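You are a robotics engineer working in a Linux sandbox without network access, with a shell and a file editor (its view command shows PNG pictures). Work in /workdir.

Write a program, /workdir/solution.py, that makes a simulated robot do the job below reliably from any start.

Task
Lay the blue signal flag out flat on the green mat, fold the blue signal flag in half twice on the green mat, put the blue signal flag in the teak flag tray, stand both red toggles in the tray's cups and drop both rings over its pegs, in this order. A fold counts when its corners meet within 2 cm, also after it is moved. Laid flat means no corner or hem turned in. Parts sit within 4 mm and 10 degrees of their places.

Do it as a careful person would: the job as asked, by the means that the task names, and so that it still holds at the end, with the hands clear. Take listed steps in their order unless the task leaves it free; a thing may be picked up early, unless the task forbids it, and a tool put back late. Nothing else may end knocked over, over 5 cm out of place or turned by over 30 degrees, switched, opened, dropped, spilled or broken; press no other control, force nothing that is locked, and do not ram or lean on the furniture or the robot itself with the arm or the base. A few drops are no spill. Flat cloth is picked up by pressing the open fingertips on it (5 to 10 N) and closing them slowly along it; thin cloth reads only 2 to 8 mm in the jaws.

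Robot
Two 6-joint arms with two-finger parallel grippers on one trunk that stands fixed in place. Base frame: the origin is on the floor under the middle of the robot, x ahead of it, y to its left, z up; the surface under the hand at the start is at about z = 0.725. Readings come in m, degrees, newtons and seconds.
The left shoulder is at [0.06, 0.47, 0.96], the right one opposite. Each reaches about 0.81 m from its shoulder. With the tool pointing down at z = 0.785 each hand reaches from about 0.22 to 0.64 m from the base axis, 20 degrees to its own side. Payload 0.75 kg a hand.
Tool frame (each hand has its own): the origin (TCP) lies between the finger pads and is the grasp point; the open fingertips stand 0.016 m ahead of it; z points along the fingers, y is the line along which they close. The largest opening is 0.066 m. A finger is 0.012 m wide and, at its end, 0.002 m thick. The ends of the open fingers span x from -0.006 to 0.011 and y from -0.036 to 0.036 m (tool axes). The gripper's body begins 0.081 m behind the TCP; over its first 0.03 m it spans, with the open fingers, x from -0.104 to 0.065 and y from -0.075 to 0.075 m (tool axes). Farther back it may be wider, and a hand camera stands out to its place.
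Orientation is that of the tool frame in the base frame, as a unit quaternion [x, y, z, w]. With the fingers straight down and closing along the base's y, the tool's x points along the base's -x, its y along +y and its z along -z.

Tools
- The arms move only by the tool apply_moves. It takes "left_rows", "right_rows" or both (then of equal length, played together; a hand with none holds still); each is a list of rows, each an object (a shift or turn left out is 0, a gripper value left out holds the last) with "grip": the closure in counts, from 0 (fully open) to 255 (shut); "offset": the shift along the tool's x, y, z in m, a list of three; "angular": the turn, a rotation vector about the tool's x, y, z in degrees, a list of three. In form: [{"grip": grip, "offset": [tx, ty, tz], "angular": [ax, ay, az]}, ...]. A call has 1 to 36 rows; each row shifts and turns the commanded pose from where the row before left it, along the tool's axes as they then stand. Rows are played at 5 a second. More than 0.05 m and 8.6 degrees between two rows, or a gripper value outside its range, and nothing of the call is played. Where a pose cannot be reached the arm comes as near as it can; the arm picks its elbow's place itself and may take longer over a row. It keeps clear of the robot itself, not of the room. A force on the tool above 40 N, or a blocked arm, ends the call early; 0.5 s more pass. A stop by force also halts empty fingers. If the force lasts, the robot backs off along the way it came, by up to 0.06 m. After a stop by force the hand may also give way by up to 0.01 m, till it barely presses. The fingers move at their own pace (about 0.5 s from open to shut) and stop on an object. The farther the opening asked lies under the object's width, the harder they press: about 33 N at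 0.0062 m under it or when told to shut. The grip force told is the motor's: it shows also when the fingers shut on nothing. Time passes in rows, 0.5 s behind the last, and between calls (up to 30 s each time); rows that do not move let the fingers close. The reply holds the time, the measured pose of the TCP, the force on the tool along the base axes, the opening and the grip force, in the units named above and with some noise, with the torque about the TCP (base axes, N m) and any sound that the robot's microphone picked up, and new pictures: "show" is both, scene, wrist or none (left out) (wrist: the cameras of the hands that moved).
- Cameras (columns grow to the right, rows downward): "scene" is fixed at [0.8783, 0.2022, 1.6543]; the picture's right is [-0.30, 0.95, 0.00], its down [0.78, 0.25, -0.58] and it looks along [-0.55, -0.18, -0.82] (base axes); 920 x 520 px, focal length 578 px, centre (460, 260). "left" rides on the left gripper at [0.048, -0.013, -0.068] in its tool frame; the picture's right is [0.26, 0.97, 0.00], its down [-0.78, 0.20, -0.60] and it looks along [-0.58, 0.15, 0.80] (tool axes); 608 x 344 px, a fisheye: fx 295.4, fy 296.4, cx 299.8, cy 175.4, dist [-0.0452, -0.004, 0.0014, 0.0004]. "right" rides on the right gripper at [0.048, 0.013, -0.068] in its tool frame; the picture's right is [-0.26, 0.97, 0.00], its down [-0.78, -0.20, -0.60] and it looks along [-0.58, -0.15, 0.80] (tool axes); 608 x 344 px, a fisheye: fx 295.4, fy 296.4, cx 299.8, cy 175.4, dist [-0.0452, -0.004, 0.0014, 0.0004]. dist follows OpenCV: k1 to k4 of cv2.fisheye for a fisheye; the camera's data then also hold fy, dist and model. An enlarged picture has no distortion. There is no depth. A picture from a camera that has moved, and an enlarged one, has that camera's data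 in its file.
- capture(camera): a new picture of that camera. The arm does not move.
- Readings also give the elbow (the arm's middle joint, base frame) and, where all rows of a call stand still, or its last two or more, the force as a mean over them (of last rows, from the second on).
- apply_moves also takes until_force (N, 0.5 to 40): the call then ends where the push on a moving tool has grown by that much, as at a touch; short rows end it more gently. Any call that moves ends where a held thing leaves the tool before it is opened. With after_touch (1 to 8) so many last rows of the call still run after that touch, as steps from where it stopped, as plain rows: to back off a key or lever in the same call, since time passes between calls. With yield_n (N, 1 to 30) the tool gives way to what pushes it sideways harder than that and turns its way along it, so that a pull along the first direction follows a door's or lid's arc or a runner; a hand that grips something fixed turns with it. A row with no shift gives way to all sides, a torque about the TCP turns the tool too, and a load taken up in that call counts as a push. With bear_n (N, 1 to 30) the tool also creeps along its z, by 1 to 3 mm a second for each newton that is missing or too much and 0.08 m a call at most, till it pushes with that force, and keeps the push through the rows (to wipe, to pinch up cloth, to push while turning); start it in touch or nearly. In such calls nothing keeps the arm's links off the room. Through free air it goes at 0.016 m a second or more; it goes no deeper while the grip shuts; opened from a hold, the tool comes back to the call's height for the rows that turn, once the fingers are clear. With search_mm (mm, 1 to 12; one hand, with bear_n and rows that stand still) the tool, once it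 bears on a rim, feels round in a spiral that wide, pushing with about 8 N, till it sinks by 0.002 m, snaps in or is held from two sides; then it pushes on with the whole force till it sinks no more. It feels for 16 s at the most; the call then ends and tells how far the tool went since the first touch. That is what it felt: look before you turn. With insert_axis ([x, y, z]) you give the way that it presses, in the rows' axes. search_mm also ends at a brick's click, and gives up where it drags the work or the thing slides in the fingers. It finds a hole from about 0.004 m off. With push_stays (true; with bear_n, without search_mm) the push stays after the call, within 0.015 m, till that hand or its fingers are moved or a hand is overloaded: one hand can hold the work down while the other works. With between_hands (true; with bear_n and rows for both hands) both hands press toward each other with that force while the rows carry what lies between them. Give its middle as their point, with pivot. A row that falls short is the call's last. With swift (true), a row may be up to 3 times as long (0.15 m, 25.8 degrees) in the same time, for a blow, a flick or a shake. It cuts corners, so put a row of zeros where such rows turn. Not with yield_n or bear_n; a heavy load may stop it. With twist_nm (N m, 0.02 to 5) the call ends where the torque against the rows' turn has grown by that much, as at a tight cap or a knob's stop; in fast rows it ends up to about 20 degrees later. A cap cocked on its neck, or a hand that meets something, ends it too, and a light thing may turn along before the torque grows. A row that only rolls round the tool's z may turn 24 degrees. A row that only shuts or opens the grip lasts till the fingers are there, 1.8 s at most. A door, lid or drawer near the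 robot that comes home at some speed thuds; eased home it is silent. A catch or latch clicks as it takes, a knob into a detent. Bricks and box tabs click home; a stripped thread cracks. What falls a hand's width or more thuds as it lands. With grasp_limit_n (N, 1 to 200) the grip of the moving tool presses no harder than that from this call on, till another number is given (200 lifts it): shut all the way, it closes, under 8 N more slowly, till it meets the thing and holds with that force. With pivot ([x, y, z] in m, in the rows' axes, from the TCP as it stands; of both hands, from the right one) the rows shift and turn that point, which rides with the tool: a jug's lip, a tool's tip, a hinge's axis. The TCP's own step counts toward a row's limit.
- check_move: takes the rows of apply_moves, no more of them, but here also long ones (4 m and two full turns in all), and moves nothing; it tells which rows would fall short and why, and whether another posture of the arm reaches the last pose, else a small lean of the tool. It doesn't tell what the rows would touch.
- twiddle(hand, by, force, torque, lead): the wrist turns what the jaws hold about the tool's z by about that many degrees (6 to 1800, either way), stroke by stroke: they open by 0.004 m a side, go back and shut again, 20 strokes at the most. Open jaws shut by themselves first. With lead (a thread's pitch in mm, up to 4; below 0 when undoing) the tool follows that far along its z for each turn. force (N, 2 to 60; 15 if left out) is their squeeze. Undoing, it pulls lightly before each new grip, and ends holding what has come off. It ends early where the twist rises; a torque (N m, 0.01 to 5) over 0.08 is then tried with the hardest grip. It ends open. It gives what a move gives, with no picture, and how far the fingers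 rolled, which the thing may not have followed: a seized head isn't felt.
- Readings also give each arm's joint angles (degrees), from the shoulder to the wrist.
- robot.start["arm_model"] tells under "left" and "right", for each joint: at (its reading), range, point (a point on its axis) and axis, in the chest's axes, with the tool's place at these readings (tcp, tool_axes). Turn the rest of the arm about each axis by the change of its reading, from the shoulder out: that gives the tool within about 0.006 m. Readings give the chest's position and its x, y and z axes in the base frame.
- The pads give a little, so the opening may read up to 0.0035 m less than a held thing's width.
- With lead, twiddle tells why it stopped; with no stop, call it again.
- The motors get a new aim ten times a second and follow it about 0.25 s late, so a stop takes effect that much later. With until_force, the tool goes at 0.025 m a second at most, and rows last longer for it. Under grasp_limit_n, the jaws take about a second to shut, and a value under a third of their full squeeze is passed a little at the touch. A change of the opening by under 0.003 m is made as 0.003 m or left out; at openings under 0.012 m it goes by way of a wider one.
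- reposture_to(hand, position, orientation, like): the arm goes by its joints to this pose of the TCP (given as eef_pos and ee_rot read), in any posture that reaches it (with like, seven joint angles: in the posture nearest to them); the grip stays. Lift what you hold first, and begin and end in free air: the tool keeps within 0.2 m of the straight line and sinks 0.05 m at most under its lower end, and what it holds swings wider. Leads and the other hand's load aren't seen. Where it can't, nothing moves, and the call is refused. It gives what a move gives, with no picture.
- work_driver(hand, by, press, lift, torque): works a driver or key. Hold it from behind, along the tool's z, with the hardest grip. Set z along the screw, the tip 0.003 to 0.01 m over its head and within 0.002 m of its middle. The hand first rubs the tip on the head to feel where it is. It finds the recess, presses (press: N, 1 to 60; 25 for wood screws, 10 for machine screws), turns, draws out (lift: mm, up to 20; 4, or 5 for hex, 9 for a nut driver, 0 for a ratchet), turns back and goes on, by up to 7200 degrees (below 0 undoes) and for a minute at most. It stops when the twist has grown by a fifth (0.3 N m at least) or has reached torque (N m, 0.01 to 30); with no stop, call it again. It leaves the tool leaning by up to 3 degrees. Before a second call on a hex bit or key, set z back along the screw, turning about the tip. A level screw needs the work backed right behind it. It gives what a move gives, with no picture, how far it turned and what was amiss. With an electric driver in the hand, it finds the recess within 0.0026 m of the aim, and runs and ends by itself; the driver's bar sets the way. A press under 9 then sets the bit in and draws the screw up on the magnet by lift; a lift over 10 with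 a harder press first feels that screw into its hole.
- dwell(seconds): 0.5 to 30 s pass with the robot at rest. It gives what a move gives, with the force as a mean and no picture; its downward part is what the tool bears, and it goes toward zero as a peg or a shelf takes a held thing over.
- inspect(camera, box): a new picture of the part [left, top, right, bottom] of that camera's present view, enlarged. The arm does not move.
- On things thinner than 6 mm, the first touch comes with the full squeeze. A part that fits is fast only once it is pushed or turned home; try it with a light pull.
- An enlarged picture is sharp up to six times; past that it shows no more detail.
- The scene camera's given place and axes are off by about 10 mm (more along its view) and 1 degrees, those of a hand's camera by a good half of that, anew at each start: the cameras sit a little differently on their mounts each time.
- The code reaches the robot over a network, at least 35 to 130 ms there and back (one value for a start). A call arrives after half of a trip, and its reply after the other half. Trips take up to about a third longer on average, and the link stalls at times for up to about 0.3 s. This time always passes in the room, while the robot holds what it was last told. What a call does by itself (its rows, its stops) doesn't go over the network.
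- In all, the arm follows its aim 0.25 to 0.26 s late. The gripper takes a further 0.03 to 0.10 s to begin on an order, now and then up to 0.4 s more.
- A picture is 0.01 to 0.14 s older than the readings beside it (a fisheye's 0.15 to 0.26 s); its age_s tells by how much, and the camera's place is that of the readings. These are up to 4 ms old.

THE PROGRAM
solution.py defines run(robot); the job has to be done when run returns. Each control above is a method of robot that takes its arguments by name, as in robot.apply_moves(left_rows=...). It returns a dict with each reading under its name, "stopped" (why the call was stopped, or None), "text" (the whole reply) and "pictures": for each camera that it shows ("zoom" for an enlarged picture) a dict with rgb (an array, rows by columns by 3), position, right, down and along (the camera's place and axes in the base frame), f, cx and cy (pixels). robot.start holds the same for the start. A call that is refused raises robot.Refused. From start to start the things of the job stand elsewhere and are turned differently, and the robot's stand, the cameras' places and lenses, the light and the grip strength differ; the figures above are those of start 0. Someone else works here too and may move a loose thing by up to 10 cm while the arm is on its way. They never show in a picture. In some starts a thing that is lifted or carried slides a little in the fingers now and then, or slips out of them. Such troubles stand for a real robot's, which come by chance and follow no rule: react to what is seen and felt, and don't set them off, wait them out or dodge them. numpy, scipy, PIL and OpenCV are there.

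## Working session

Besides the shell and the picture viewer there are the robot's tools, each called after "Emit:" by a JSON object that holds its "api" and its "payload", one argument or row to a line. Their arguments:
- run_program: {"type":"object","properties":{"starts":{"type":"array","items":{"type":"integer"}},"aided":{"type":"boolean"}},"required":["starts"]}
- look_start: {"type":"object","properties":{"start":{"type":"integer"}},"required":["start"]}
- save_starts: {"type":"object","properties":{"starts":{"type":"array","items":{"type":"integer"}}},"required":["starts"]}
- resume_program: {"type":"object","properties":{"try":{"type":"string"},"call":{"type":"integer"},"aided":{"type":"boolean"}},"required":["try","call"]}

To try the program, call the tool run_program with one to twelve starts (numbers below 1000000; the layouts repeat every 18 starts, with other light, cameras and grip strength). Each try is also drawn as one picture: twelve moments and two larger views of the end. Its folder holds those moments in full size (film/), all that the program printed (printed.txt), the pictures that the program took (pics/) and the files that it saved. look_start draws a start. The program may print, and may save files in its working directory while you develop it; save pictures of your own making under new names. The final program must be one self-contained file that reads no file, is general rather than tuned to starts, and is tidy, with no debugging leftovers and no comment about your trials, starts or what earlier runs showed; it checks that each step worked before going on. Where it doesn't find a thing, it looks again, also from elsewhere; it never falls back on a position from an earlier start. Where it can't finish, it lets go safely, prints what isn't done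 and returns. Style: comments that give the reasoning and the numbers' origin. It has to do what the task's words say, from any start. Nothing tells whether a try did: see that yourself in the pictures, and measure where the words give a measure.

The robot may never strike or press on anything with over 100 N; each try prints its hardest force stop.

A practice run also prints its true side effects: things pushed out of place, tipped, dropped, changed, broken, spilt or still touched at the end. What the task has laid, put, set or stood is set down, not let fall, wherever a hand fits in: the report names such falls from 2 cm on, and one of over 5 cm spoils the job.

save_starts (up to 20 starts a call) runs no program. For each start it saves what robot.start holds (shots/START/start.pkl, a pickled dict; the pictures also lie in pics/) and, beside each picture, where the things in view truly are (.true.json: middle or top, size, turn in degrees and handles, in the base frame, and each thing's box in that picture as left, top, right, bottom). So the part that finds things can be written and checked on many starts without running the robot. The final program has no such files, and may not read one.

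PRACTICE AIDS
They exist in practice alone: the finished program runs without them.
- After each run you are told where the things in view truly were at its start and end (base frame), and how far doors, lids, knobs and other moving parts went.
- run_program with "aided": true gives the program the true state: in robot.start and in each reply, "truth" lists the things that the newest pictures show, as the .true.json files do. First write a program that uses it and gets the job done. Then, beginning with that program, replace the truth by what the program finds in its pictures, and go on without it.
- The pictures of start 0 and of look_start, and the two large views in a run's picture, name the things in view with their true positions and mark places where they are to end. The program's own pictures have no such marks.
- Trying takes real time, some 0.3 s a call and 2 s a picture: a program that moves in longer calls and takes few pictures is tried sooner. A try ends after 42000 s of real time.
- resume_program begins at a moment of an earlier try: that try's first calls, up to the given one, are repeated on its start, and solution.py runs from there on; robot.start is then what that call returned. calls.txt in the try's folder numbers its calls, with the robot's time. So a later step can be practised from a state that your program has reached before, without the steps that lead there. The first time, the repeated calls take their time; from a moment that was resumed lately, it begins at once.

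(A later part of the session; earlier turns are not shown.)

Emit:
{"api": "run_program", "payload": {
  "starts": [235,236,237,239,241,243,244,245,246,248,249,251],
  "aided": true
}}

```text
start 235: the program ran to its end; ended at 478 s after 394 calls; force stops 0; side effects: none; picture: runs/047_start235/film.png
truly, at the start (base frame, m): blue signal flag middle [0.466, -0.03, 0.732], its own corners [[0.327, 0.091, 0.725], [0.318, -0.163, 0.736], [0.618, -0.155, 0.725], [0.622, 0.04, 0.727]], 63% lying open; green mat top [0.465, -0.045, 0.725], turned -90.0 degrees; teak flag tray inside top [0.512, -0.373, 0.731], turned -96.0 degrees; teak flag tray middle [0.487, -0.371, 0.741], turned -96.0 degrees; flag toggle middle [0.302, 0.32, 0.734], turned 84.0 degrees; halyard ring middle [0.382, 0.382, 0.728], turned -20.0 degrees; flag toggle middle [0.498, 0.3, 0.734], turned -92.0 degrees; halyard ring middle [0.351, 0.215, 0.737], turned 100.0 degrees; toggle board middle [0.394, 0.277, 0.733], turned -94.0 degrees
truly, at the end (base frame, m): blue signal flag middle [0.513, -0.387, 0.739], its own corners [[0.588, -0.351, 0.746], [0.587, -0.35, 0.734], [0.592, -0.345, 0.735], [0.577, -0.343, 0.737]], 16% lying open; green mat top [0.465, -0.045, 0.725], turned -90.0 degrees; teak flag tray inside top [0.52, -0.373, 0.731], turned -95.0 degrees; teak flag tray middle [0.495, -0.371, 0.741], turned -95.0 degrees; flag toggle middle [0.384, -0.265, 0.757], turned -141.0 degrees; halyard ring middle [0.372, -0.391, 0.738], turned -33.0 degrees; flag toggle middle [0.379, -0.326, 0.757], turned 62.0 degrees; halyard ring middle [0.367, -0.451, 0.738], turned 93.0 degrees; toggle board middle [0.395, 0.276, 0.733], turned -94.0 degrees
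All done.

start 236: the program ran to its end; ended at 376 s after 306 calls; force stops 0; side effects: none; picture: runs/047_start236/film.png
truly, at the start (base frame, m): blue signal flag middle [0.416, 0.07, 0.732], its own corners [[0.277, 0.191, 0.725], [0.268, -0.063, 0.736], [0.568, -0.055, 0.725], [0.572, 0.14, 0.727]], 63% lying open; green mat top [0.415, 0.055, 0.725], turned -90.0 degrees; teak flag tray inside top [0.47, -0.278, 0.731], turned -106.0 degrees; teak flag tray middle [0.446, -0.271, 0.741], turned -106.0 degrees; flag toggle middle [0.272, 0.475, 0.747], turned -56.0 degrees; halyard ring middle [0.261, 0.421, 0.728], turned -168.0 degrees; flag toggle middle [0.381, 0.326, 0.756], turned -105.0 degrees; halyard ring middle [0.289, 0.363, 0.737], turned -153.0 degrees; toggle board middle [0.35, 0.385, 0.733], turned -90.0 degrees
truly, at the end (base frame, m): blue signal flag middle [0.476, -0.423, 0.739], its own corners [[0.543, -0.372, 0.735], [0.545, -0.363, 0.742], [0.544, -0.367, 0.733], [0.544, -0.378, 0.744]], 17% lying open; green mat top [0.415, 0.055, 0.725], turned -90.0 degrees; teak flag tray inside top [0.474, -0.418, 0.731], turned -107.0 degrees; teak flag tray middle [0.45, -0.411, 0.741], turned -107.0 degrees; flag toggle middle [0.363, -0.286, 0.757], turned 162.0 degrees; halyard ring middle [0.261, 0.421, 0.728], turned -168.0 degrees; flag toggle middle [0.347, -0.344, 0.757], turned 139.0 degrees; halyard ring middle [0.308, -0.463, 0.738], turned 115.0 degrees; toggle board middle [0.352, 0.388, 0.733], turned -91.0 degrees
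Stopped: a ring lies out of reach.
Not done: drop the rings over the pegs; slide the tray back to its place.

start 237: the program ran to its end; ended at 486 s after 410 calls; force stops 0; side effects: none; picture: runs/047_start237/film.png
truly, at the start (base frame, m): blue signal flag middle [0.416, -0.03, 0.732], its own corners [[0.277, 0.091, 0.725], [0.268, -0.163, 0.736], [0.568, -0.155, 0.725], [0.572, 0.04, 0.727]], 63% lying open; green mat top [0.415, -0.045, 0.725], turned -90.0 degrees; teak flag tray inside top [0.394, -0.436, 0.731], turned -101.0 degrees; teak flag tray middle [0.369, -0.431, 0.741], turned -101.0 degrees; flag toggle middle [0.297, 0.31, 0.734], turned -86.0 degrees; halyard ring middle [0.353, 0.386, 0.728], turned -95.0 degrees; flag toggle middle [0.429, 0.309, 0.756], turned 125.0 degrees; halyard ring middle [0.327, 0.241, 0.737], turned 90.0 degrees; toggle board middle [0.389, 0.27, 0.733], turned -91.0 degrees
truly, at the end (base frame, m): blue signal flag middle [0.4, -0.449, 0.739], its own corners [[0.477, -0.406, 0.737], [0.473, -0.414, 0.734], [0.482, -0.423, 0.731], [0.472, -0.407, 0.74]], 17% lying open; green mat top [0.415, -0.045, 0.725], turned -90.0 degrees; teak flag tray inside top [0.415, -0.439, 0.731], turned -103.0 degrees; teak flag tray middle [0.391, -0.433, 0.741], turned -103.0 degrees; flag toggle middle [0.283, -0.372, 0.757], turned -86.0 degrees; halyard ring middle [0.269, -0.433, 0.738], turned 87.0 degrees; flag toggle middle [0.298, -0.313, 0.757], turned 32.0 degrees; halyard ring middle [0.254, -0.494, 0.738], turned 35.0 degrees; toggle board middle [0.389, 0.266, 0.733], turned -89.0 degrees
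All done.

start 239: the program ran to its end; ended at 514 s after 382 calls; force stops 0; side effects: none; picture: runs/047_start239/film.png
truly, at the start (base frame, m): blue signal flag middle [0.416, -0.03, 0.732], its own corners [[0.277, 0.091, 0.725], [0.268, -0.163, 0.736], [0.568, -0.155, 0.725], [0.572, 0.04, 0.727]], 63% lying open; green mat top [0.415, -0.045, 0.725], turned -90.0 degrees; teak flag tray inside top [0.41, -0.312, 0.731], turned -85.0 degrees; teak flag tray middle [0.385, -0.314, 0.741], turned -85.0 degrees; flag toggle middle [0.276, 0.396, 0.747], turned 141.0 degrees; halyard ring middle [0.334, 0.378, 0.728], turned -102.0 degrees; flag toggle middle [0.368, 0.281, 0.756], turned 175.0 degrees; halyard ring middle [0.416, 0.356, 0.734], turned -18.0 degrees; toggle board middle [0.35, 0.285, 0.733], turned -90.0 degrees
truly, at the end (base frame, m): blue signal flag middle [0.406, -0.442, 0.738], its own corners [[0.472, -0.37, 0.742], [0.477, -0.376, 0.739], [0.48, -0.375, 0.739], [0.461, -0.371, 0.745]], 17% lying open; green mat top [0.415, -0.045, 0.725], turned -90.0 degrees; teak flag tray inside top [0.413, -0.418, 0.731], turned -86.0 degrees; teak flag tray middle [0.388, -0.419, 0.741], turned -86.0 degrees; flag toggle middle [0.309, 0.028, 0.734], turned 177.0 degrees; halyard ring middle [0.334, 0.378, 0.728], turned -102.0 degrees; flag toggle middle [0.267, -0.392, 0.757], turned 86.0 degrees; halyard ring middle [0.416, 0.356, 0.734], turned -18.0 degrees; toggle board middle [0.35, 0.285, 0.733], turned -90.0 degrees
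Stopped: a toggle does not go into its place.
Not done: stand the toggles in the cups; drop the rings over the pegs; slide the tray back to its place.

start 241: the program ran to its end; ended at 421 s after 334 calls; force stops 0; side effects: none; picture: runs/047_start241/film.png
truly, at the start (base frame, m): blue signal flag middle [0.416, 0.07, 0.733], its own corners [[0.277, 0.192, 0.725], [0.267, -0.061, 0.735], [0.565, -0.05, 0.743], [0.572, 0.14, 0.727]], 62% lying open; green mat top [0.415, 0.055, 0.725], turned -90.0 degrees; teak flag tray inside top [0.468, -0.207, 0.731], turned -70.0 degrees; teak flag tray middle [0.445, -0.216, 0.741], turned -70.0 degrees; flag toggle middle [0.323, 0.516, 0.747], turned -12.0 degrees; halyard ring middle [0.268, 0.481, 0.728], turned -68.0 degrees; flag toggle middle [0.355, 0.326, 0.756], turned 142.0 degrees; halyard ring middle [0.403, 0.383, 0.737], turned -159.0 degrees; toggle board middle [0.352, 0.358, 0.733], turned -88.0 degrees
truly, at the end (base frame, m): blue signal flag middle [0.469, -0.233, 0.739], its own corners [[0.514, -0.148, 0.74], [0.5, -0.153, 0.733], [0.506, -0.158, 0.731], [0.507, -0.155, 0.745]], 15% lying open; green mat top [0.415, 0.055, 0.725], turned -90.0 degrees; teak flag tray inside top [0.456, -0.21, 0.731], turned -69.0 degrees; teak flag tray middle [0.433, -0.219, 0.741], turned -69.0 degrees; flag toggle middle [0.288, -0.172, 0.757], turned -124.0 degrees; halyard ring middle [0.331, -0.29, 0.738], turned -148.0 degrees; flag toggle middle [0.309, -0.228, 0.757], turned 65.0 degrees; halyard ring middle [0.353, -0.346, 0.738], turned 114.0 degrees; toggle board middle [0.352, 0.358, 0.733], turned -88.0 degrees
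All done.

start 243: the program ran to its end; ended at 424 s after 332 calls; force stops 0; side effects: none; picture: runs/047_start243/film.png
truly, at the start (base frame, m): blue signal flag middle [0.416, 0.07, 0.732], its own corners [[0.277, 0.191, 0.725], [0.268, -0.063, 0.736], [0.568, -0.055, 0.725], [0.572, 0.14, 0.727]], 63% lying open; green mat top [0.415, 0.055, 0.725], turned -90.0 degrees; teak flag tray inside top [0.438, -0.302, 0.731], turned -63.0 degrees; teak flag tray middle [0.416, -0.314, 0.741], turned -63.0 degrees; flag toggle middle [0.254, 0.485, 0.747], turned -100.0 degrees; halyard ring middle [0.353, 0.441, 0.737], turned 67.0 degrees; flag toggle middle [0.252, 0.315, 0.734], turned 90.0 degrees; halyard ring middle [0.341, 0.323, 0.737], turned -137.0 degrees; toggle board middle [0.343, 0.381, 0.733], turned -84.0 degrees
truly, at the end (base frame, m): blue signal flag middle [0.445, -0.322, 0.738], its own corners [[0.507, -0.227, 0.735], [0.478, -0.229, 0.734], [0.499, -0.235, 0.731], [0.505, -0.237, 0.743]], 19% lying open; green mat top [0.415, 0.055, 0.725], turned -90.0 degrees; teak flag tray inside top [0.44, -0.301, 0.731], turned -62.0 degrees; teak flag tray middle [0.418, -0.313, 0.741], turned -62.0 degrees; flag toggle middle [0.268, -0.285, 0.757], turned -177.0 degrees; halyard ring middle [0.327, -0.397, 0.738], turned 3.0 degrees; flag toggle middle [0.296, -0.338, 0.757], turned -132.0 degrees; halyard ring middle [0.354, -0.45, 0.738], turned 175.0 degrees; toggle board middle [0.343, 0.382, 0.733], turned -85.0 degrees
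All done.

start 244: the program ran to its end; ended at 478 s after 389 calls; force stops 0; side effects: none; picture: runs/047_start244/film.png
truly, at the start (base frame, m): blue signal flag middle [0.416, -0.03, 0.732], its own corners [[0.277, 0.091, 0.725], [0.268, -0.163, 0.736], [0.568, -0.155, 0.725], [0.572, 0.04, 0.727]], 63% lying open; green mat top [0.415, -0.045, 0.725], turned -90.0 degrees; teak flag tray inside top [0.389, -0.426, 0.731], turned -88.0 degrees; teak flag tray middle [0.364, -0.427, 0.741], turned -88.0 degrees; flag toggle middle [0.379, 0.378, 0.747], turned 138.0 degrees; halyard ring middle [0.304, 0.405, 0.728], turned 136.0 degrees; flag toggle middle [0.424, 0.211, 0.756], turned 82.0 degrees; halyard ring middle [0.333, 0.211, 0.744], turned -73.0 degrees; toggle board middle [0.354, 0.251, 0.733], turned -73.0 degrees
truly, at the end (base frame, m): blue signal flag middle [0.396, -0.424, 0.737], its own corners [[0.424, -0.355, 0.733], [0.417, -0.354, 0.731], [0.451, -0.364, 0.731], [0.438, -0.37, 0.744]], 14% lying open; green mat top [0.415, -0.045, 0.725], turned -90.0 degrees; teak flag tray inside top [0.391, -0.425, 0.731], turned -88.0 degrees; teak flag tray middle [0.366, -0.426, 0.741], turned -88.0 degrees; flag toggle middle [0.244, -0.336, 0.757], turned 34.0 degrees; halyard ring middle [0.246, -0.46, 0.738], turned 107.0 degrees; flag toggle middle [0.246, -0.396, 0.757], turned 16.0 degrees; halyard ring middle [0.251, -0.521, 0.739], turned -59.0 degrees; toggle board middle [0.354, 0.251, 0.733], turned -73.0 degrees
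All done.

start 245: the program ran to its end; ended at 422 s after 346 calls; force stops 0; side effects: none; picture: runs/047_start245/film.png
truly, at the start (base frame, m): blue signal flag middle [0.416, 0.07, 0.732], its own corners [[0.277, 0.191, 0.725], [0.268, -0.063, 0.736], [0.568, -0.055, 0.725], [0.572, 0.14, 0.727]], 63% lying open; green mat top [0.415, 0.055, 0.725], turned -90.0 degrees; teak flag tray inside top [0.442, -0.31, 0.731], turned -82.0 degrees; teak flag tray middle [0.417, -0.313, 0.741], turned -82.0 degrees; flag toggle middle [0.313, 0.499, 0.747], turned -75.0 degrees; halyard ring middle [0.26, 0.478, 0.728], turned -14.0 degrees; flag toggle middle [0.401, 0.323, 0.756], turned 74.0 degrees; halyard ring middle [0.28, 0.316, 0.734], turned 148.0 degrees; toggle board middle [0.351, 0.381, 0.733], turned -91.0 degrees
truly, at the end (base frame, m): blue signal flag middle [0.443, -0.293, 0.74], its own corners [[0.414, -0.192, 0.748], [0.381, -0.199, 0.731], [0.505, -0.222, 0.731], [0.491, -0.217, 0.742]], 19% lying open; green mat top [0.415, 0.055, 0.725], turned -90.0 degrees; teak flag tray inside top [0.439, -0.308, 0.731], turned -81.0 degrees; teak flag tray middle [0.414, -0.312, 0.741], turned -81.0 degrees; flag toggle middle [0.281, -0.237, 0.757], turned -152.0 degrees; halyard ring middle [0.308, -0.419, 0.738], turned -31.0 degrees; flag toggle middle [0.291, -0.296, 0.757], turned 3.0 degrees; halyard ring middle [0.3, -0.362, 0.738], turned -76.0 degrees; toggle board middle [0.351, 0.38, 0.733], turned -90.0 degrees
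All done.

start 246: the program ran to its end; ended at 229 s after 168 calls; force stops 0; side effects: none; picture: runs/047_start246/film.png
truly, at the start (base frame, m): blue signal flag middle [0.416, 0.12, 0.732], its own corners [[0.277, 0.241, 0.725], [0.268, -0.013, 0.736], [0.568, -0.005, 0.725], [0.572, 0.19, 0.727]], 63% lying open; green mat top [0.415, 0.105, 0.725], turned -90.0 degrees; teak flag tray inside top [0.432, -0.278, 0.731], turned -93.0 degrees; teak flag tray middle [0.407, -0.277, 0.741], turned -93.0 degrees; flag toggle middle [0.259, 0.498, 0.747], turned 37.0 degrees; halyard ring middle [0.362, 0.527, 0.728], turned -75.0 degrees; flag toggle middle [0.326, 0.372, 0.756], turned 173.0 degrees; halyard ring middle [0.32, 0.439, 0.737], turned 144.0 degrees; toggle board middle [0.35, 0.435, 0.733], turned -90.0 degrees
truly, at the end (base frame, m): blue signal flag middle [0.419, -0.361, 0.739], its own corners [[0.492, -0.303, 0.734], [0.479, -0.295, 0.742], [0.485, -0.3, 0.732], [0.477, -0.313, 0.751]], 16% lying open; green mat top [0.415, 0.105, 0.725], turned -90.0 degrees; teak flag tray inside top [0.429, -0.337, 0.731], turned -93.0 degrees; teak flag tray middle [0.404, -0.336, 0.741], turned -93.0 degrees; flag toggle middle [0.259, 0.498, 0.747], turned 37.0 degrees; halyard ring middle [0.362, 0.527, 0.728], turned -75.0 degrees; flag toggle middle [0.287, -0.295, 0.757], turned 86.0 degrees; halyard ring middle [0.32, 0.439, 0.737], turned 144.0 degrees; toggle board middle [0.35, 0.435, 0.733], turned -90.0 degrees
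Stopped: a toggle lies out of reach.
Not done: stand the toggles in the cups; drop the rings over the pegs; slide the tray back to its place.

start 248: the program ran to its end; ended at 451 s after 366 calls; force stops 0; side effects: none; picture: runs/047_start248/film.png
truly, at the start (base frame, m): blue signal flag middle [0.466, -0.08, 0.732], its own corners [[0.327, 0.041, 0.725], [0.318, -0.213, 0.736], [0.618, -0.205, 0.725], [0.622, -0.01, 0.727]], 63% lying open; green mat top [0.465, -0.095, 0.725], turned -90.0 degrees; teak flag tray inside top [0.493, -0.411, 0.731], turned -72.0 degrees; teak flag tray middle [0.469, -0.418, 0.741], turned -72.0 degrees; flag toggle middle [0.437, 0.36, 0.747], turned -60.0 degrees; halyard ring middle [0.351, 0.316, 0.728], turned 21.0 degrees; flag toggle middle [0.305, 0.219, 0.734], turned 82.0 degrees; halyard ring middle [0.39, 0.246, 0.741], turned 167.0 degrees; toggle board middle [0.4, 0.235, 0.733], turned -90.0 degrees
truly, at the end (base frame, m): blue signal flag middle [0.503, -0.416, 0.738], its own corners [[0.545, -0.341, 0.743], [0.537, -0.335, 0.731], [0.544, -0.339, 0.734], [0.531, -0.331, 0.732]], 16% lying open; green mat top [0.465, -0.095, 0.725], turned -90.0 degrees; teak flag tray inside top [0.49, -0.412, 0.731], turned -71.0 degrees; teak flag tray middle [0.466, -0.42, 0.741], turned -71.0 degrees; flag toggle middle [0.322, -0.369, 0.757], turned -127.0 degrees; halyard ring middle [0.384, -0.544, 0.738], turned 36.0 degrees; flag toggle middle [0.342, -0.426, 0.757], turned 171.0 degrees; halyard ring middle [0.362, -0.489, 0.738], turned 128.0 degrees; toggle board middle [0.4, 0.235, 0.733], turned -90.0 degrees
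All done.

start 249: the program ran to its end; ended at 529 s after 383 calls; force stops 0; side effects: none; picture: runs/047_start249/film.png
truly, at the start (base frame, m): blue signal flag middle [0.416, -0.03, 0.732], its own corners [[0.277, 0.091, 0.725], [0.268, -0.163, 0.736], [0.568, -0.155, 0.725], [0.572, 0.04, 0.727]], 63% lying open; green mat top [0.415, -0.045, 0.725], turned -90.0 degrees; teak flag tray inside top [0.394, -0.397, 0.731], turned -104.0 degrees; teak flag tray middle [0.37, -0.39, 0.741], turned -104.0 degrees; flag toggle middle [0.372, 0.427, 0.734], turned -155.0 degrees; halyard ring middle [0.298, 0.356, 0.734], turned -77.0 degrees; flag toggle middle [0.401, 0.374, 0.734], turned 162.0 degrees; halyard ring middle [0.425, 0.238, 0.735], turned -94.0 degrees; toggle board middle [0.35, 0.285, 0.733], turned -90.0 degrees
truly, at the end (base frame, m): blue signal flag middle [0.419, -0.485, 0.739], its own corners [[0.494, -0.437, 0.751], [0.496, -0.437, 0.735], [0.499, -0.438, 0.733], [0.49, -0.431, 0.749]], 16% lying open; green mat top [0.415, -0.045, 0.725], turned -90.0 degrees; teak flag tray inside top [0.434, -0.461, 0.731], turned -105.0 degrees; teak flag tray middle [0.41, -0.455, 0.741], turned -105.0 degrees; flag toggle middle [0.32, -0.333, 0.757], turned -86.0 degrees; halyard ring middle [0.272, -0.51, 0.745], turned -64.0 degrees; flag toggle middle [0.304, -0.391, 0.757], turned 157.0 degrees; halyard ring middle [0.27, -0.51, 0.738], turned 72.0 degrees; toggle board middle [0.35, 0.285, 0.733], turned -90.0 degrees
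Stopped: a ring is not to be found.
Not done: drop the rings over the pegs; slide the tray back to its place.

start 251: the program ran to its end; ended at 393 s after 320 calls; force stops 0; side effects: none; picture: runs/047_start251/film.png
truly, at the start (base frame, m): blue signal flag middle [0.416, -0.03, 0.732], its own corners [[0.277, 0.091, 0.725], [0.268, -0.163, 0.736], [0.568, -0.155, 0.725], [0.572, 0.04, 0.727]], 63% lying open; green mat top [0.415, -0.045, 0.725], turned -90.0 degrees; teak flag tray inside top [0.426, -0.382, 0.731], turned -114.0 degrees; teak flag tray middle [0.403, -0.372, 0.741], turned -114.0 degrees; flag toggle middle [0.313, 0.401, 0.747], turned 142.0 degrees; halyard ring middle [0.371, 0.386, 0.728], turned -47.0 degrees; flag toggle middle [0.406, 0.215, 0.756], turned -60.0 degrees; halyard ring middle [0.361, 0.285, 0.737], turned -129.0 degrees; toggle board middle [0.348, 0.259, 0.733], turned -79.0 degrees
truly, at the end (base frame, m): blue signal flag middle [0.419, -0.397, 0.737], its own corners [[0.524, -0.389, 0.739], [0.517, -0.383, 0.737], [0.518, -0.4, 0.732], [0.512, -0.386, 0.742]], 19% lying open; green mat top [0.415, -0.045, 0.725], turned -90.0 degrees; teak flag tray inside top [0.431, -0.388, 0.731], turned -116.0 degrees; teak flag tray middle [0.408, -0.377, 0.741], turned -116.0 degrees; flag toggle middle [0.344, -0.24, 0.757], turned 26.0 degrees; halyard ring middle [0.287, -0.352, 0.738], turned -82.0 degrees; flag toggle middle [0.316, -0.294, 0.757], turned -151.0 degrees; halyard ring middle [0.262, -0.407, 0.738], turned 168.0 degrees; toggle board middle [0.346, 0.252, 0.733], turned -79.0 degrees
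All done.
```

```bash
cd /workdir; for d in runs/047_start*; do echo == $d; grep -E "^CAL|^S flat|short|^P FOLD1|^Q (FOLD2|SQ|STOWED|END)|TROUBLE|GIVE|Error|   tips|squeeze" $d/log.txt | cut -c1-190; tail -1 $d/calls.txt; done
```

```text
== runs/047_start235
CAL 17.6 mat [462, -44] off [-3, 1]
   short [8, 128, 1, 181] [122, 153] False
S flat=False t40 C [[324,92,0],[315,-162,11],[615,-154,0],[619,41,2]] d03 299 d12 300 MAX 381 open 0.63 top 0.755 
   short [3, 10, 2, 7] [11, 2] True
S flat=True t54 C [[323,172,0],[322,-197,13],[620,-205,0],[622,169,12]] d03 299 d12 298 MAX 480 open 1.0 top 0.738 
P FOLD1   t75 L short/in/z [-7, 5] [3, 11] R [-5, 0] [0, 0] at [441, 172] [444, -206] 0.44 0.745
Q FOLD2   t98 MAX 25 H 24 at [500,-30] [[1,1,6],[-11,9,7],[6,-8,1],[2,-2,12]] top 0.771 w65.8 w14.7 
   tips [[-10, 9], [6, 1], [5, -11]] spread 26 way 33 near off [-7, -23] true [[1, 1], [-11, 9], [6, -8], [2, -2]]
   squeeze 38 out 33 yaw 50 lean 12
Q SQ      t118 MAX 17 H 17 at [513,-22] [[4,-2,10],[-2,5,0],[6,-5,3],[-9,2,3]] top 0.771 w65.8 w12.3 
   tips [[-4, 8], [6, -1], [5, -7]] spread 17 way 36 near off [-7, -1] true [[4, -2], [-2, 5], [6, -5], [-9, 2]]
   squeeze 26 out 36 yaw 31 lean 16
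Q SQ      t132 MAX 13 H 13 at [524,-16] [[1,-1,14],[-1,3,3],[6,-2,2],[-7,0,4]] top 0.773 w65.8 w12.0 
   tips [[-2, 8], [5, 1], [2, -5]] spread 13 way 36 near off [-2, 1] true [[1, -1], [-1, 3], [6, -2], [-7, 0]]
   squeeze 26 out 36 yaw 14 lean 22
Q SQ      t149 MAX 16 H 13 at [533,-16] [[-1,0,15],[2,-1,3],[5,3,1],[-7,-1,5]] top 0.769 w65.8 w12.3 
   tips [[-4, 6], [4, 2]] spread 9 way 36 near off [-1, 7] true [[-1, 0], [2, -1], [5, 3], [-7, -1]]
   tips [[-2, 11], [7, -1]] spread 15 way 29 near off [-9, -11] true [[2, -4], [2, -3], [6, 2], [-9, 4]]
Q STOWED  t183 MAX 16 H 15 at [577,-407] [[2,-4,21],[2,-3,9],[6,2,10],[-9,4,12]] top 0.779 w65.8 w66.0 
Q END     t476 MAX 16 H 15 at [583,-346] [[2,-4,21],[1,-3,9],[6,2,10],[-9,4,12]] top 0.778 w41.8 w65.8 
394 478.0 s apply_moves
== runs/047_start236
CAL 17.2 mat [416, 57] off [1, 2]
   short [9, 127, 2, 181] [121, 153] False
S flat=False t42 C [[278,193,0],[269,-61,11],[569,-53,0],[573,142,2]] d03 299 d12 300 MAX 381 open 0.63 top 0.755 
   short [5, 10, -1, 21] [9, 17] False
S flat=False t55 C [[280,219,0],[275,-153,11],[574,-157,0],[574,199,12]] d03 295 d12 299 MAX 477 open 0.98 top 0.75 
   short [11, 10, -1, 10] [9, 2] True
S flat=False t69 C [[278,218,0],[271,-151,12],[569,-160,0],[568,211,11]] d03 290 d12 298 MAX 477 open 1.0 top 0.742 
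   short [9, 18, -1, 3] [17, 1] True
S flat=True t90 C [[273,212,0],[272,-151,12],[569,-158,0],[564,216,11]] d03 291 d12 297 MAX 474 open 0.99 top 0.739 
P FOLD1   t114 L short/in/z [4, 3] [3, 12] R [0, 1] [0, 1] at [450, 213] [445, -165] 0.49 0.74
Q FOLD2   t137 MAX 27 H 26 at [440,97] [[2,-4,5],[-9,14,8],[11,-2,1],[-5,-7,12]] top 0.751 w14.7 w65.9 
   tips [[-10, 13], [12, -1]] spread 26 way 45 near off [0, -10] true [[2, -4], [-9, 14], [11, -2], [-5, -7]]
   squeeze 41 out 45 yaw -113 lean 10
Q SQ      t161 MAX 21 H 17 at [445,121] [[0,-4,2],[2,9,9],[4,1,1],[-6,-6,18]] top 0.752 w11.5 w65.9 
   tips [[2, 8], [5, 2]] spread 6 way 43 near off [3, -6] true [[0, -4], [2, 9], [4, 1], [-6, -6]]
   tips [[7, 11], [3, -5]] spread 17 way 32 near off [2, -33] true [[1, -5], [3, 8], [4, 5], [-8, -9]]
   squeeze 26 out 32 yaw -15 lean 10
Q SQ      t210 MAX 16 H 15 at [543,-367] [[0,-2,10],[1,7,17],[0,3,8],[0,-8,19]] top 0.763 w65.7 w12.4 
   tips [[5, 10], [1, -2], [6, -6]] spread 16 way 34 near off [0, 0] true [[0, -2], [1, 7], [0, 3], [0, -8]]
Q STOWED  t213 MAX 16 H 15 at [543,-367] [[0,-2,10],[1,7,17],[0,3,8],[0,-8,19]] top 0.763 w65.7 w65.9 
306 375.5 s apply_moves
== runs/047_start237
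CAL 17.3 mat [406, -46] off [-9, -1]
   short [8, 128, 1, 181] [123, 154] False
S flat=False t40 C [[268,90,0],[259,-164,11],[559,-156,0],[563,39,2]] d03 299 d12 300 MAX 381 open 0.63 top 0.755 
   short [-1, 12, 2, 19] [13, 11] True
S flat=True t54 C [[262,166,0],[267,-202,11],[566,-198,0],[561,163,14]] d03 299 d12 299 MAX 474 open 0.99 top 0.743 
P FOLD1   t81 L short/in/z [0, 4] [3, 11] R [-1, 3] [0, 0] at [448, 170] [447, -209] 0.47 0.744
Q FOLD2   t104 MAX 81 H 80 at [436,-19] [[-13,20,6],[-12,17,3],[33,-46,1],[-10,10,14]] top 0.758 w66.1 w14.6 
   tips [[-12, 23], [-8, 17], [33, -46]] spread 82 way 40 near off [24, -44] true [[-13, 20], [-12, 17], [33, -46], [-10, 10]]
   squeeze 66 out 40 yaw 39 lean 10
Q SQ      t123 MAX 36 H 34 at [463,-9] [[-3,9,4],[-4,5,2],[12,-22,1],[-5,7,14]] top 0.758 w66.1 w12.0 
   tips [[-1, 12], [11, -22]] spread 36 way 26 near off [-1, -5] true [[-3, 9], [-4, 5], [12, -22], [-5, 7]]
   squeeze 42 out 26 yaw 19 lean 12
Q SQ      t140 MAX 47 H 25 at [478,-9] [[-2,5,37],[1,3,4],[12,-9,1],[-11,1,41]] top 0.766 w66.1 w11.5 
   tips [[0, 14], [10, -12]] spread 29 way 23 near off [4, -2] true [[-1, 7], [-2, 0], [10, -13], [-8, 7]]
   squeeze 35 out 23 yaw 20 lean 16
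Q SQ      t157 MAX 43 H 21 at [498,-2] [[-3,4,37],[-1,0,2],[11,-7,0],[-7,4,37]] top 0.763 w66.1 w12.0 
   tips [[-2, 12], [7, -13]] spread 26 way 22 near off [-2, -1] true [[-1, 6], [-4, -2], [10, -14], [-6, 9]]
   squeeze 32 out 22 yaw 20 lean 22
Q SQ      t174 MAX 24 H 23 at [516,14] [[-1,4,0],[-5,-1,5],[9,-12,0],[-3,8,7]] top 0.758 w66.1 w12.3 
   tips [[0, 11], [5, -12]] spread 23 way 19 near off [-3, -6] true [[-1, 4], [-5, -1], [9, -12], [-3, 8]]
   WOULD GIVE UP 23
   tips [[1, 9], [8, -12]] spread 23 way 18 near off [-5, -11] true [[-1, 8], [-4, 0], [10, -13], [-4, 6]]
   squeeze 29 out 18 yaw 20 lean 10
Q SQ      t220 MAX 37 H 14 at [493,-427] [[-1,2,42],[-1,1,6],[8,-4,6],[-5,2,39]] top 0.767 w66.1 w11.8 
   tips [[1, 6]] spread 0 way 24 near off [7, -1] true [[2, 6], [-4, -2], [6, -8], [-4, 5]]
Q STOWED  t222 MAX 18 H 16 at [495,-422] [[2,6,12],[-4,-2,6],[6,-8,6],[-4,5,15]] top 0.764 w66.1 w65.8 
Q END     t485 MAX 21 H 19 at [467,-413] [[1,6,12],[-3,-2,9],[6,-11,6],[-4,6,15]] top 0.764 w41.7 w66.1 
410 486.4 s apply_moves
== runs/047_start239
CAL 17.5 mat [419, -45] off [4, 0]
   short [9, 127, 1, 181] [121, 153] False
S flat=False t41 C [[281,91,0],[272,-163,11],[572,-155,0],[576,40,2]] d03 299 d12 300 MAX 381 open 0.63 top 0.755 
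   short [2, 11, 1, 15] [11, 8] True
S flat=True t55 C [[274,168,0],[278,-202,11],[578,-200,0],[572,166,11]] d03 298 d12 300 MAX 477 open 1.0 top 0.74 
P FOLD1   t83 L short/in/z [2, 8] [3, 18] R [3, 1] [0, 1] at [447, 168] [445, -210] 0.47 0.745
Q FOLD2   t115 MAX 20 H 16 at [437,-3] [[-3,3,7],[0,3,6],[9,-6,1],[-6,-1,14]] top 0.756 w65.9 w15.4 
   tips [[0, 3], [7, -7]] spread 13 way 39 near off [0, -8] true [[-3, 3], [0, 3], [9, -6], [-6, -1]]
   squeeze 26 out 39 yaw 57 lean 10
Q SQ      t132 MAX 14 H 13 at [443,5] [[0,3,5],[3,0,3],[4,-4,1],[-8,0,8]] top 0.756 w65.9 w11.8 
   tips [[-2, 2], [2, -1], [2, -5]] spread 9 way 42 near off [1, -3] true [[0, 3], [3, 0], [4, -4], [-8, 0]]
   tips [[1, 6], [9, 0]] spread 10 way 43 near off [4, -5] true [[-1, 3], [5, -3], [8, -2], [-11, 2]]
Q STOWED  t163 MAX 20 H 19 at [478,-374] [[-1,3,18],[5,-3,15],[8,-2,15],[-11,2,21]] top 0.762 w65.9 w65.9 
382 513.5 s apply_moves
== runs/047_start241
CAL 17.6 mat [415, 52] off [0, -3]
   short [9, 130, 2, 184] [127, 156] False
S flat=False t44 C [[277,189,0],[268,-64,11],[567,-55,0],[572,137,2]] d03 300 d12 299 MAX 379 open 0.62 top 0.756 
   short [3, 17, 0, 21] [15, 15] True
S flat=True t59 C [[271,204,0],[278,-160,14],[575,-158,0],[569,198,12]] d03 298 d12 297 MAX 473 open 0.98 top 0.748 
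P FOLD1   t87 L short/in/z [9, 4] [2, 15] R [-1, 3] [0, 1] at [462, 208] [450, -170] 0.47 0.742
Q FOLD2   t111 MAX 33 H 33 at [442,93] [[6,0,4],[-10,13,7],[11,-12,0],[-6,0,15]] top 0.756 w14.4 w65.6 
   tips [[-11, 12], [5, 0], [11, -12]] spread 32 way 37 near off [-1, -24] true [[6, 0], [-10, 13], [11, -12], [-6, 0]]
   squeeze 46 out 37 yaw -126 lean 10
Q SQ      t136 MAX 16 H 16 at [453,117] [[5,2,8],[-7,5,3],[3,-7,2],[-2,0,11]] top 0.754 w12.4 w65.6 
   tips [[-8, 6], [4, 1]] spread 13 way 48 near off [-2, -13] true [[5, 2], [-7, 5], [3, -7], [-2, 0]]
   squeeze 26 out 48 yaw -113 lean 10
Q SQ      t150 MAX 13 H 13 at [462,135] [[4,4,8],[-5,4,3],[1,-7,2],[1,1,12]] top 0.753 w11.6 w65.6 
   tips [[-6, 3], [3, 2]] spread 9 way 46 near off [-3, -6] true [[4, 4], [-5, 4], [1, -7], [1, 1]]
   tips [[-13, -5], [4, 5]] spread 20 way 63 near off [-1, -26] true [[7, 5], [-7, 0], [-1, -5], [0, -1]]
Q STOWED  t184 MAX 16 H 15 at [522,-327] [[7,5,15],[-7,0,8],[-1,-5,6],[0,-1,20]] top 0.763 w65.6 w66.0 
Q END     t419 MAX 16 H 15 at [506,-156] [[7,6,15],[-7,1,8],[-1,-5,6],[0,-2,20]] top 0.763 w42.2 w65.6 
334 420.7 s apply_moves
== runs/047_start243
CAL 17.4 mat [417, 56] off [2, 1]
   short [8, 129, 1, 182] [122, 154] False
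S flat=False t40 C [[279,192,0],[270,-62,11],[570,-54,0],[574,141,2]] d03 299 d12 300 MAX 381 open 0.63 top 0.755 
   short [2, 16, 0, 10] [16, 5] True
S flat=True t55 C [[275,209,0],[278,-155,11],[577,-157,0],[574,211,12]] d03 299 d12 299 MAX 475 open 0.99 top 0.741 
P FOLD1   t83 L short/in/z [-2, 8] [2, 12] R [-4, 2] [0, 0] at [450, 215] [445, -164] 0.47 0.743
Q FOLD2   t108 MAX 27 H 27 at [450,84] [[9,2,4],[-16,10,4],[3,-9,0],[4,-2,11]] top 0.761 w14.4 w65.9 
   tips [[10, 1]] spread 0 way 31 near off [-9, -23] true [[9, 2], [-16, 10], [3, -9], [4, -2]]
   tips [[10, 5]] spread 0 way 51 near off [6, -25] true [[10, 5], [-19, 4], [2, -3], [8, -6]]
Q STOWED  t147 MAX 30 H 29 at [507,-325] [[10,5,10],[-19,4,9],[2,-3,6],[8,-6,18]] top 0.773 w65.9 w65.9 
Q END     t422 MAX 30 H 29 at [500,-231] [[10,5,10],[-19,3,9],[2,-3,6],[8,-5,18]] top 0.773 w42.2 w65.6 
332 423.7 s apply_moves
== runs/047_start244
CAL 17.8 mat [419, -44] off [4, 1]
   short [8, 128, 1, 181] [123, 153] False
S flat=False t41 C [[281,92,0],[272,-162,11],[572,-154,0],[576,41,2]] d03 299 d12 300 MAX 381 open 0.63 top 0.755 
   short [1, 7, 0, 7] [7, 1] True
S flat=True t57 C [[277,154,0],[277,-220,11],[576,-222,0],[576,150,11]] d03 299 d12 299 MAX 480 open 1.0 top 0.738 
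P FOLD1   t81 L short/in/z [0, 1] [2, 12] R [-14, 7] [0, 0] at [441, 153] [431, -226] 0.42 0.739
Q FOLD2   t107 MAX 152 H 152 at [421,-8] [[-44,34,16],[-44,34,16],[73,-63,11],[15,-6,13]] top 0.76 w66.0 w14.5 
   tips [[14, 1], [76, -61]] spread 87 way 46 near off [62, -57] true [[-44, 34], [-44, 34], [73, -63], [15, -6]]
   squeeze 66 out 46 yaw 49 lean 10
Q SQ      t128 MAX 92 H 90 at [458,7] [[-21,30,17],[-24,29,17],[32,-42,1],[12,-16,3]] top 0.756 w66.0 w11.8 
   tips [[-20, 40], [11, -17]] spread 64 way 44 near off [21, -27] true [[-21, 30], [-24, 29], [32, -42], [12, -16]]
   squeeze 66 out 44 yaw 29 lean 20
Q SQ      t144 MAX 90 H 90 at [471,45] [[-27,24,1],[-31,26,0],[39,-32,1],[18,-18,5]] top 0.756 w66.0 w11.5 
   tips [[-29, 22], [16, -18], [22, -23], [35, -32]] spread 83 way 48 near off [2, -7] true [[-27, 24], [-31, 26], [39, -32], [18, -18]]
   squeeze 66 out 48 yaw 50 lean 26
Q SQ      t162 MAX 37 H 37 at [493,61] [[-7,7,4],[-13,11,1],[19,-8,0],[0,-10,8]] top 0.761 w66.0 w12.3 
   tips [[-8, 7]] spread 0 way 62 near off [-1, -2] true [[-7, 7], [-13, 11], [19, -8], [0, -10]]
   tips [[-11, 8], [24, -10]] spread 40 way 54 near off [20, -10] true [[-12, 8], [-11, 10], [25, -9], [-3, -10]]
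   squeeze 46 out 54 yaw 62 lean 10
Q SQ      t213 MAX 29 H 29 at [454,-377] [[-6,4,8],[-13,5,6],[15,-1,6],[4,-9,19]] top 0.765 w66.0 w12.0 
   tips [[13, -3]] spread 0 way 40 near off [5, -2] true [[-6, 4], [-13, 5], [15, -1], [4, -9]]
Q STOWED  t215 MAX 29 H 29 at [454,-377] [[-6,4,8],[-13,5,6],[15,-1,6],[4,-9,19]] top 0.765 w66.0 w66.0 
Q END     t476 MAX 35 H 35 at [436,-360] [[-9,6,8],[-16,7,6],[19,-3,6],[6,-9,19]] top 0.764 w42.3 w65.5 
389 478.0 s apply_moves
== runs/047_start245
CAL 17.4 mat [419, 51] off [4, -4]
   short [8, 128, 1, 182] [123, 154] False
S flat=False t41 C [[281,187,0],[272,-67,11],[572,-59,0],[576,136,2]] d03 299 d12 300 MAX 381 open 0.63 top 0.755 
   short [1, 13, 5, 6] [14, 1] True
S flat=True t54 C [[278,207,0],[277,-160,12],[572,-169,0],[576,206,11]] d03 298 d12 295 MAX 477 open 1.0 top 0.737 
P FOLD1   t78 L short/in/z [2, 5] [3, 16] R [-7, 4] [0, 0] at [449, 207] [441, -173] 0.45 0.746
Q FOLD2   t103 MAX 132 H 132 at [404,110] [[-42,43,8],[-56,8,0],[63,-37,1],[34,-12,13]] top 0.766 w14.4 w65.9 
   tips [[28, -14], [29, -15], [62, -36]] spread 40 way 52 near off [53, -39] true [[-42, 43], [-56, 8], [64, -37], [33, -12]]
   squeeze 55 out 52 yaw -116 lean 10
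Q SQ      t126 MAX 95 H 95 at [429,136] [[-26,40,9],[-47,7,0],[37,-31,1],[34,-18,15]] top 0.767 w12.2 w65.9 
   tips [[31, -21], [36, -29]] spread 10 way 32 near off [29, -34] true [[-26, 40], [-47, 7], [37, -31], [34, -18]]
   tips [[35, -11], [53, -36]] spread 31 way 46 near off [47, -38] true [[-32, 29], [-61, 20], [57, -33], [35, -15]]
   squeeze 37 out 46 yaw 37 lean 10
Q SQ      t174 MAX 136 H 136 at [454,-293] [[-39,24,18],[-66,9,6],[66,-22,6],[39,-11,20]] top 0.768 w65.9 w11.8 
   tips [[38, -8], [62, -25]] spread 29 way 52 near off [60, -27] true [[-39, 24], [-66, 9], [66, -22], [39, -11]]
   squeeze 35 out 52 yaw 55 lean 10
Q SQ      t189 MAX 124 H 124 at [463,-280] [[-33,16,23],[-66,9,6],[56,-15,6],[44,-11,17]] top 0.771 w65.9 w12.2 
   tips [[43, -10], [52, -17]] spread 12 way 55 near off [50, -18] true [[-33, 16], [-66, 9], [56, -15], [44, -11]]
Q STOWED  t190 MAX 124 H 124 at [463,-280] [[-33,16,23],[-66,9,6],[56,-15,6],[44,-11,17]] top 0.771 w65.9 w65.9 
Q END     t421 MAX 126 H 126 at [452,-212] [[-34,16,23],[-67,9,6],[57,-14,6],[43,-9,17]] top 0.771 w42.2 w65.9 
346 422.3 s apply_moves
== runs/047_start246
CAL 17.2 mat [413, 108] off [-2, 3]
   short [8, 129, 1, 181] [123, 153] False
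S flat=False t49 C [[275,244,0],[266,-10,11],[566,-2,0],[570,193,2]] d03 299 d12 300 MAX 381 open 0.63 top 0.755 
   short [4, 8, 2, 13] [8, 6] True
S flat=True t64 C [[277,270,0],[271,-102,11],[570,-106,0],[572,260,12]] d03 295 d12 299 MAX 477 open 0.99 top 0.737 
P FOLD1   t94 L short/in/z [4, 6] [3, 17] R [-1, 3] [0, 1] at [450, 267] [445, -111] 0.47 0.744
Q FOLD2   t117 MAX 44 H 43 at [436,83] [[13,-8,3],[-20,20,8],[3,-4,1],[3,-8,14]] top 0.758 w14.8 w66.0 
   tips [[-22, 19], [13, -9]] spread 45 way 45 near off [-4, -32] true [[13, -8], [-20, 20], [3, -4], [3, -8]]
   squeeze 59 out 45 yaw -122 lean 10
Q SQ      t140 MAX 23 H 16 at [443,109] [[6,2,2],[-2,8,11],[1,-2,2],[-5,-8,20]] top 0.758 w12.5 w66.0 
   tips [[-5, 7], [6, 2]] spread 13 way 41 near off [1, -4] true [[6, 2], [-2, 8], [1, -2], [-4, -8]]
   tips [[2, 13], [12, 1]] spread 16 way 40 near off [-1, -21] true [[8, 0], [-4, 8], [2, 2], [-6, -10]]
Q STOWED  t172 MAX 24 H 18 at [481,-300] [[8,0,9],[-4,8,17],[2,2,7],[-6,-10,26]] top 0.768 w66.0 w65.5 
168 229.0 s apply_moves
== runs/047_start248
CAL 17.3 mat [463, -93] off [-2, 2]
   short [7, 127, 0, 183] [121, 154] False
S flat=False t41 C [[325,43,0],[316,-211,11],[616,-203,0],[620,-8,2]] d03 299 d12 300 MAX 381 open 0.63 top 0.755 
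   short [0, 13, 1, 6] [13, 2] True
S flat=True t57 C [[319,122,0],[320,-245,14],[619,-253,0],[618,122,12]] d03 299 d12 299 MAX 480 open 1.0 top 0.739 
P FOLD1   t85 L short/in/z [-2, 2] [2, 12] R [-3, 2] [0, 0] at [442, 121] [437, -256] 0.44 0.742
Q FOLD2   t110 MAX 27 H 24 at [478,0] [[-4,2,6],[-4,6,6],[14,-10,1],[-7,0,14]] top 0.77 w65.8 w14.5 
   tips [[-3, 7], [13, -10]] spread 23 way 42 near off [7, -9] true [[-4, 2], [-4, 6], [14, -10], [-7, 0]]
   squeeze 37 out 42 yaw 56 lean 14
Q SQ      t129 MAX 18 H 17 at [493,10] [[-1,-3,14],[-2,6,3],[8,-8,1],[-4,4,7]] top 0.77 w65.8 w11.9 
   tips [[-3, 6], [3, 0], [7, -8]] spread 16 way 46 near off [-4, -1] true [[-1, -3], [-2, 6], [8, -8], [-4, 4]]
   squeeze 26 out 46 yaw 36 lean 20
Q SQ      t143 MAX 17 H 12 at [506,18] [[1,-5,13],[-3,6,0],[4,-2,6],[-2,2,3]] top 0.769 w65.8 w12.5 
   tips [[-5, 4], [6, -1]] spread 12 way 47 near off [-4, -1] true [[1, -5], [-3, 6], [4, -2], [-2, 2]]
   tips [[-7, 5], [-4, 2], [13, -5]] spread 23 way 57 near off [4, -17] true [[9, -9], [-7, 5], [7, -3], [-10, 8]]
   squeeze 29 out 57 yaw 63 lean 10
Q SQ      t189 MAX 20 H 13 at [539,-382] [[4,-4,21],[-2,2,6],[4,-3,10],[-6,5,6]] top 0.771 w65.8 w12.3 
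   tips [[-4, -2], [8, 0]] spread 13 way 61 near off [4, -5] true [[4, -4], [-2, 2], [4, -3], [-6, 5]]
Q STOWED  t191 MAX 20 H 13 at [539,-382] [[4,-4,21],[-2,2,6],[4,-3,10],[-6,5,6]] top 0.771 w65.8 w65.8 
Q END     t448 MAX 20 H 17 at [537,-335] [[6,-5,18],[-2,1,6],[5,-3,9],[-8,5,7]] top 0.772 w42.1 w65.9 
366 450.5 s apply_moves
== runs/047_start249
CAL 17.5 mat [420, -50] off [5, -5]
   short [9, 128, 3, 181] [122, 154] False
S flat=False t40 C [[282,86,0],[273,-168,11],[573,-160,0],[577,35,2]] d03 299 d12 300 MAX 381 open 0.63 top 0.755 
   short [0, 11, 1, 18] [10, 10] True
S flat=True t55 C [[277,164,0],[281,-206,16],[580,-203,0],[575,160,11]] d03 298 d12 299 MAX 476 open 1.0 top 0.742 
P FOLD1   t84 L short/in/z [5, 4] [3, 15] R [-4, 4] [0, 0] at [452, 164] [446, -214] 0.45 0.744
Q FOLD2   t117 MAX 27 H 26 at [440,-8] [[0,5,6],[-9,7,6],[11,-10,1],[-2,-2,12]] top 0.759 w65.8 w15.1 
   tips [[2, 5], [11, -12]] spread 19 way 36 near off [0, -11] true [[0, 5], [-9, 7], [11, -10], [-2, -2]]
   squeeze 31 out 36 yaw 48 lean 10
Q SQ      t136 MAX 17 H 10 at [445,-5] [[-1,-1,16],[0,2,0],[5,-2,1],[-4,3,14]] top 0.759 w65.8 w11.7 
   tips [[-2, 5], [-2, 5], [3, 2], [4, -4]] spread 11 way 45 near off [6, 1] true [[-1, -1], [0, 2], [5, -2], [-4, 3]]
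   tips [[0, 10], [4, 4], [-1, -3]] spread 12 way 29 near off [-12, -15] true [[-1, -2], [2, -2], [4, -2], [-5, 5]]
Q STOWED  t169 MAX 20 H 11 at [499,-441] [[-1,-2,26],[2,-2,10],[4,-2,8],[-5,5,24]] top 0.77 w65.8 w66.0 
383 529.3 s apply_moves
== runs/047_start251
CAL 17.2 mat [413, -47] off [-2, -2]
   short [9, 128, 0, 181] [128, 153] False
S flat=False t41 C [[275,89,0],[266,-165,11],[566,-157,0],[570,38,2]] d03 299 d12 300 MAX 381 open 0.63 top 0.755 
   short [-1, 6, 1, 18] [6, 10] True
S flat=True t54 C [[271,165,0],[273,-209,11],[572,-204,0],[570,158,13]] d03 299 d12 299 MAX 476 open 1.0 top 0.743 
P FOLD1   t83 L short/in/z [3, 4] [3, 12] R [-1, 4] [0, 1] at [452, 163] [450, -215] 0.47 0.74
Q FOLD2   t107 MAX 22 H 21 at [453,-24] [[9,0,5],[-10,9,5],[1,-9,0],[2,1,13]] top 0.763 w66.1 w15.4 
   tips [[7, 5], [11, -1]] spread 6 way 29 near off [-10, -19] true [[9, 0], [-10, 9], [1, -9], [2, 1]]
   squeeze 26 out 29 yaw 67 lean 10
Q SQ      t125 MAX 20 H 19 at [463,-22] [[5,1,8],[-3,6,7],[6,-11,1],[-6,3,9]] top 0.764 w66.1 w11.6 
   tips [[-2, 7], [8, 1]] spread 11 way 36 near off [3, 5] true [[5, 1], [-3, 6], [6, -11], [-6, 3]]
   tips [[6, 1]] spread 0 way 7 near off [-11, -23] true [[6, 1], [-2, 6], [1, -10], [-6, 4]]
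Q STOWED  t157 MAX 19 H 16 at [532,-479] [[6,1,15],[-2,6,13],[1,-10,7],[-6,4,17]] top 0.777 w66.1 w66.1 
Q END     t391 MAX 18 H 17 at [515,-391] [[6,1,14],[-1,7,12],[0,-11,7],[-6,4,17]] top 0.776 w42.3 w65.8 
320 392.8 s apply_moves
```

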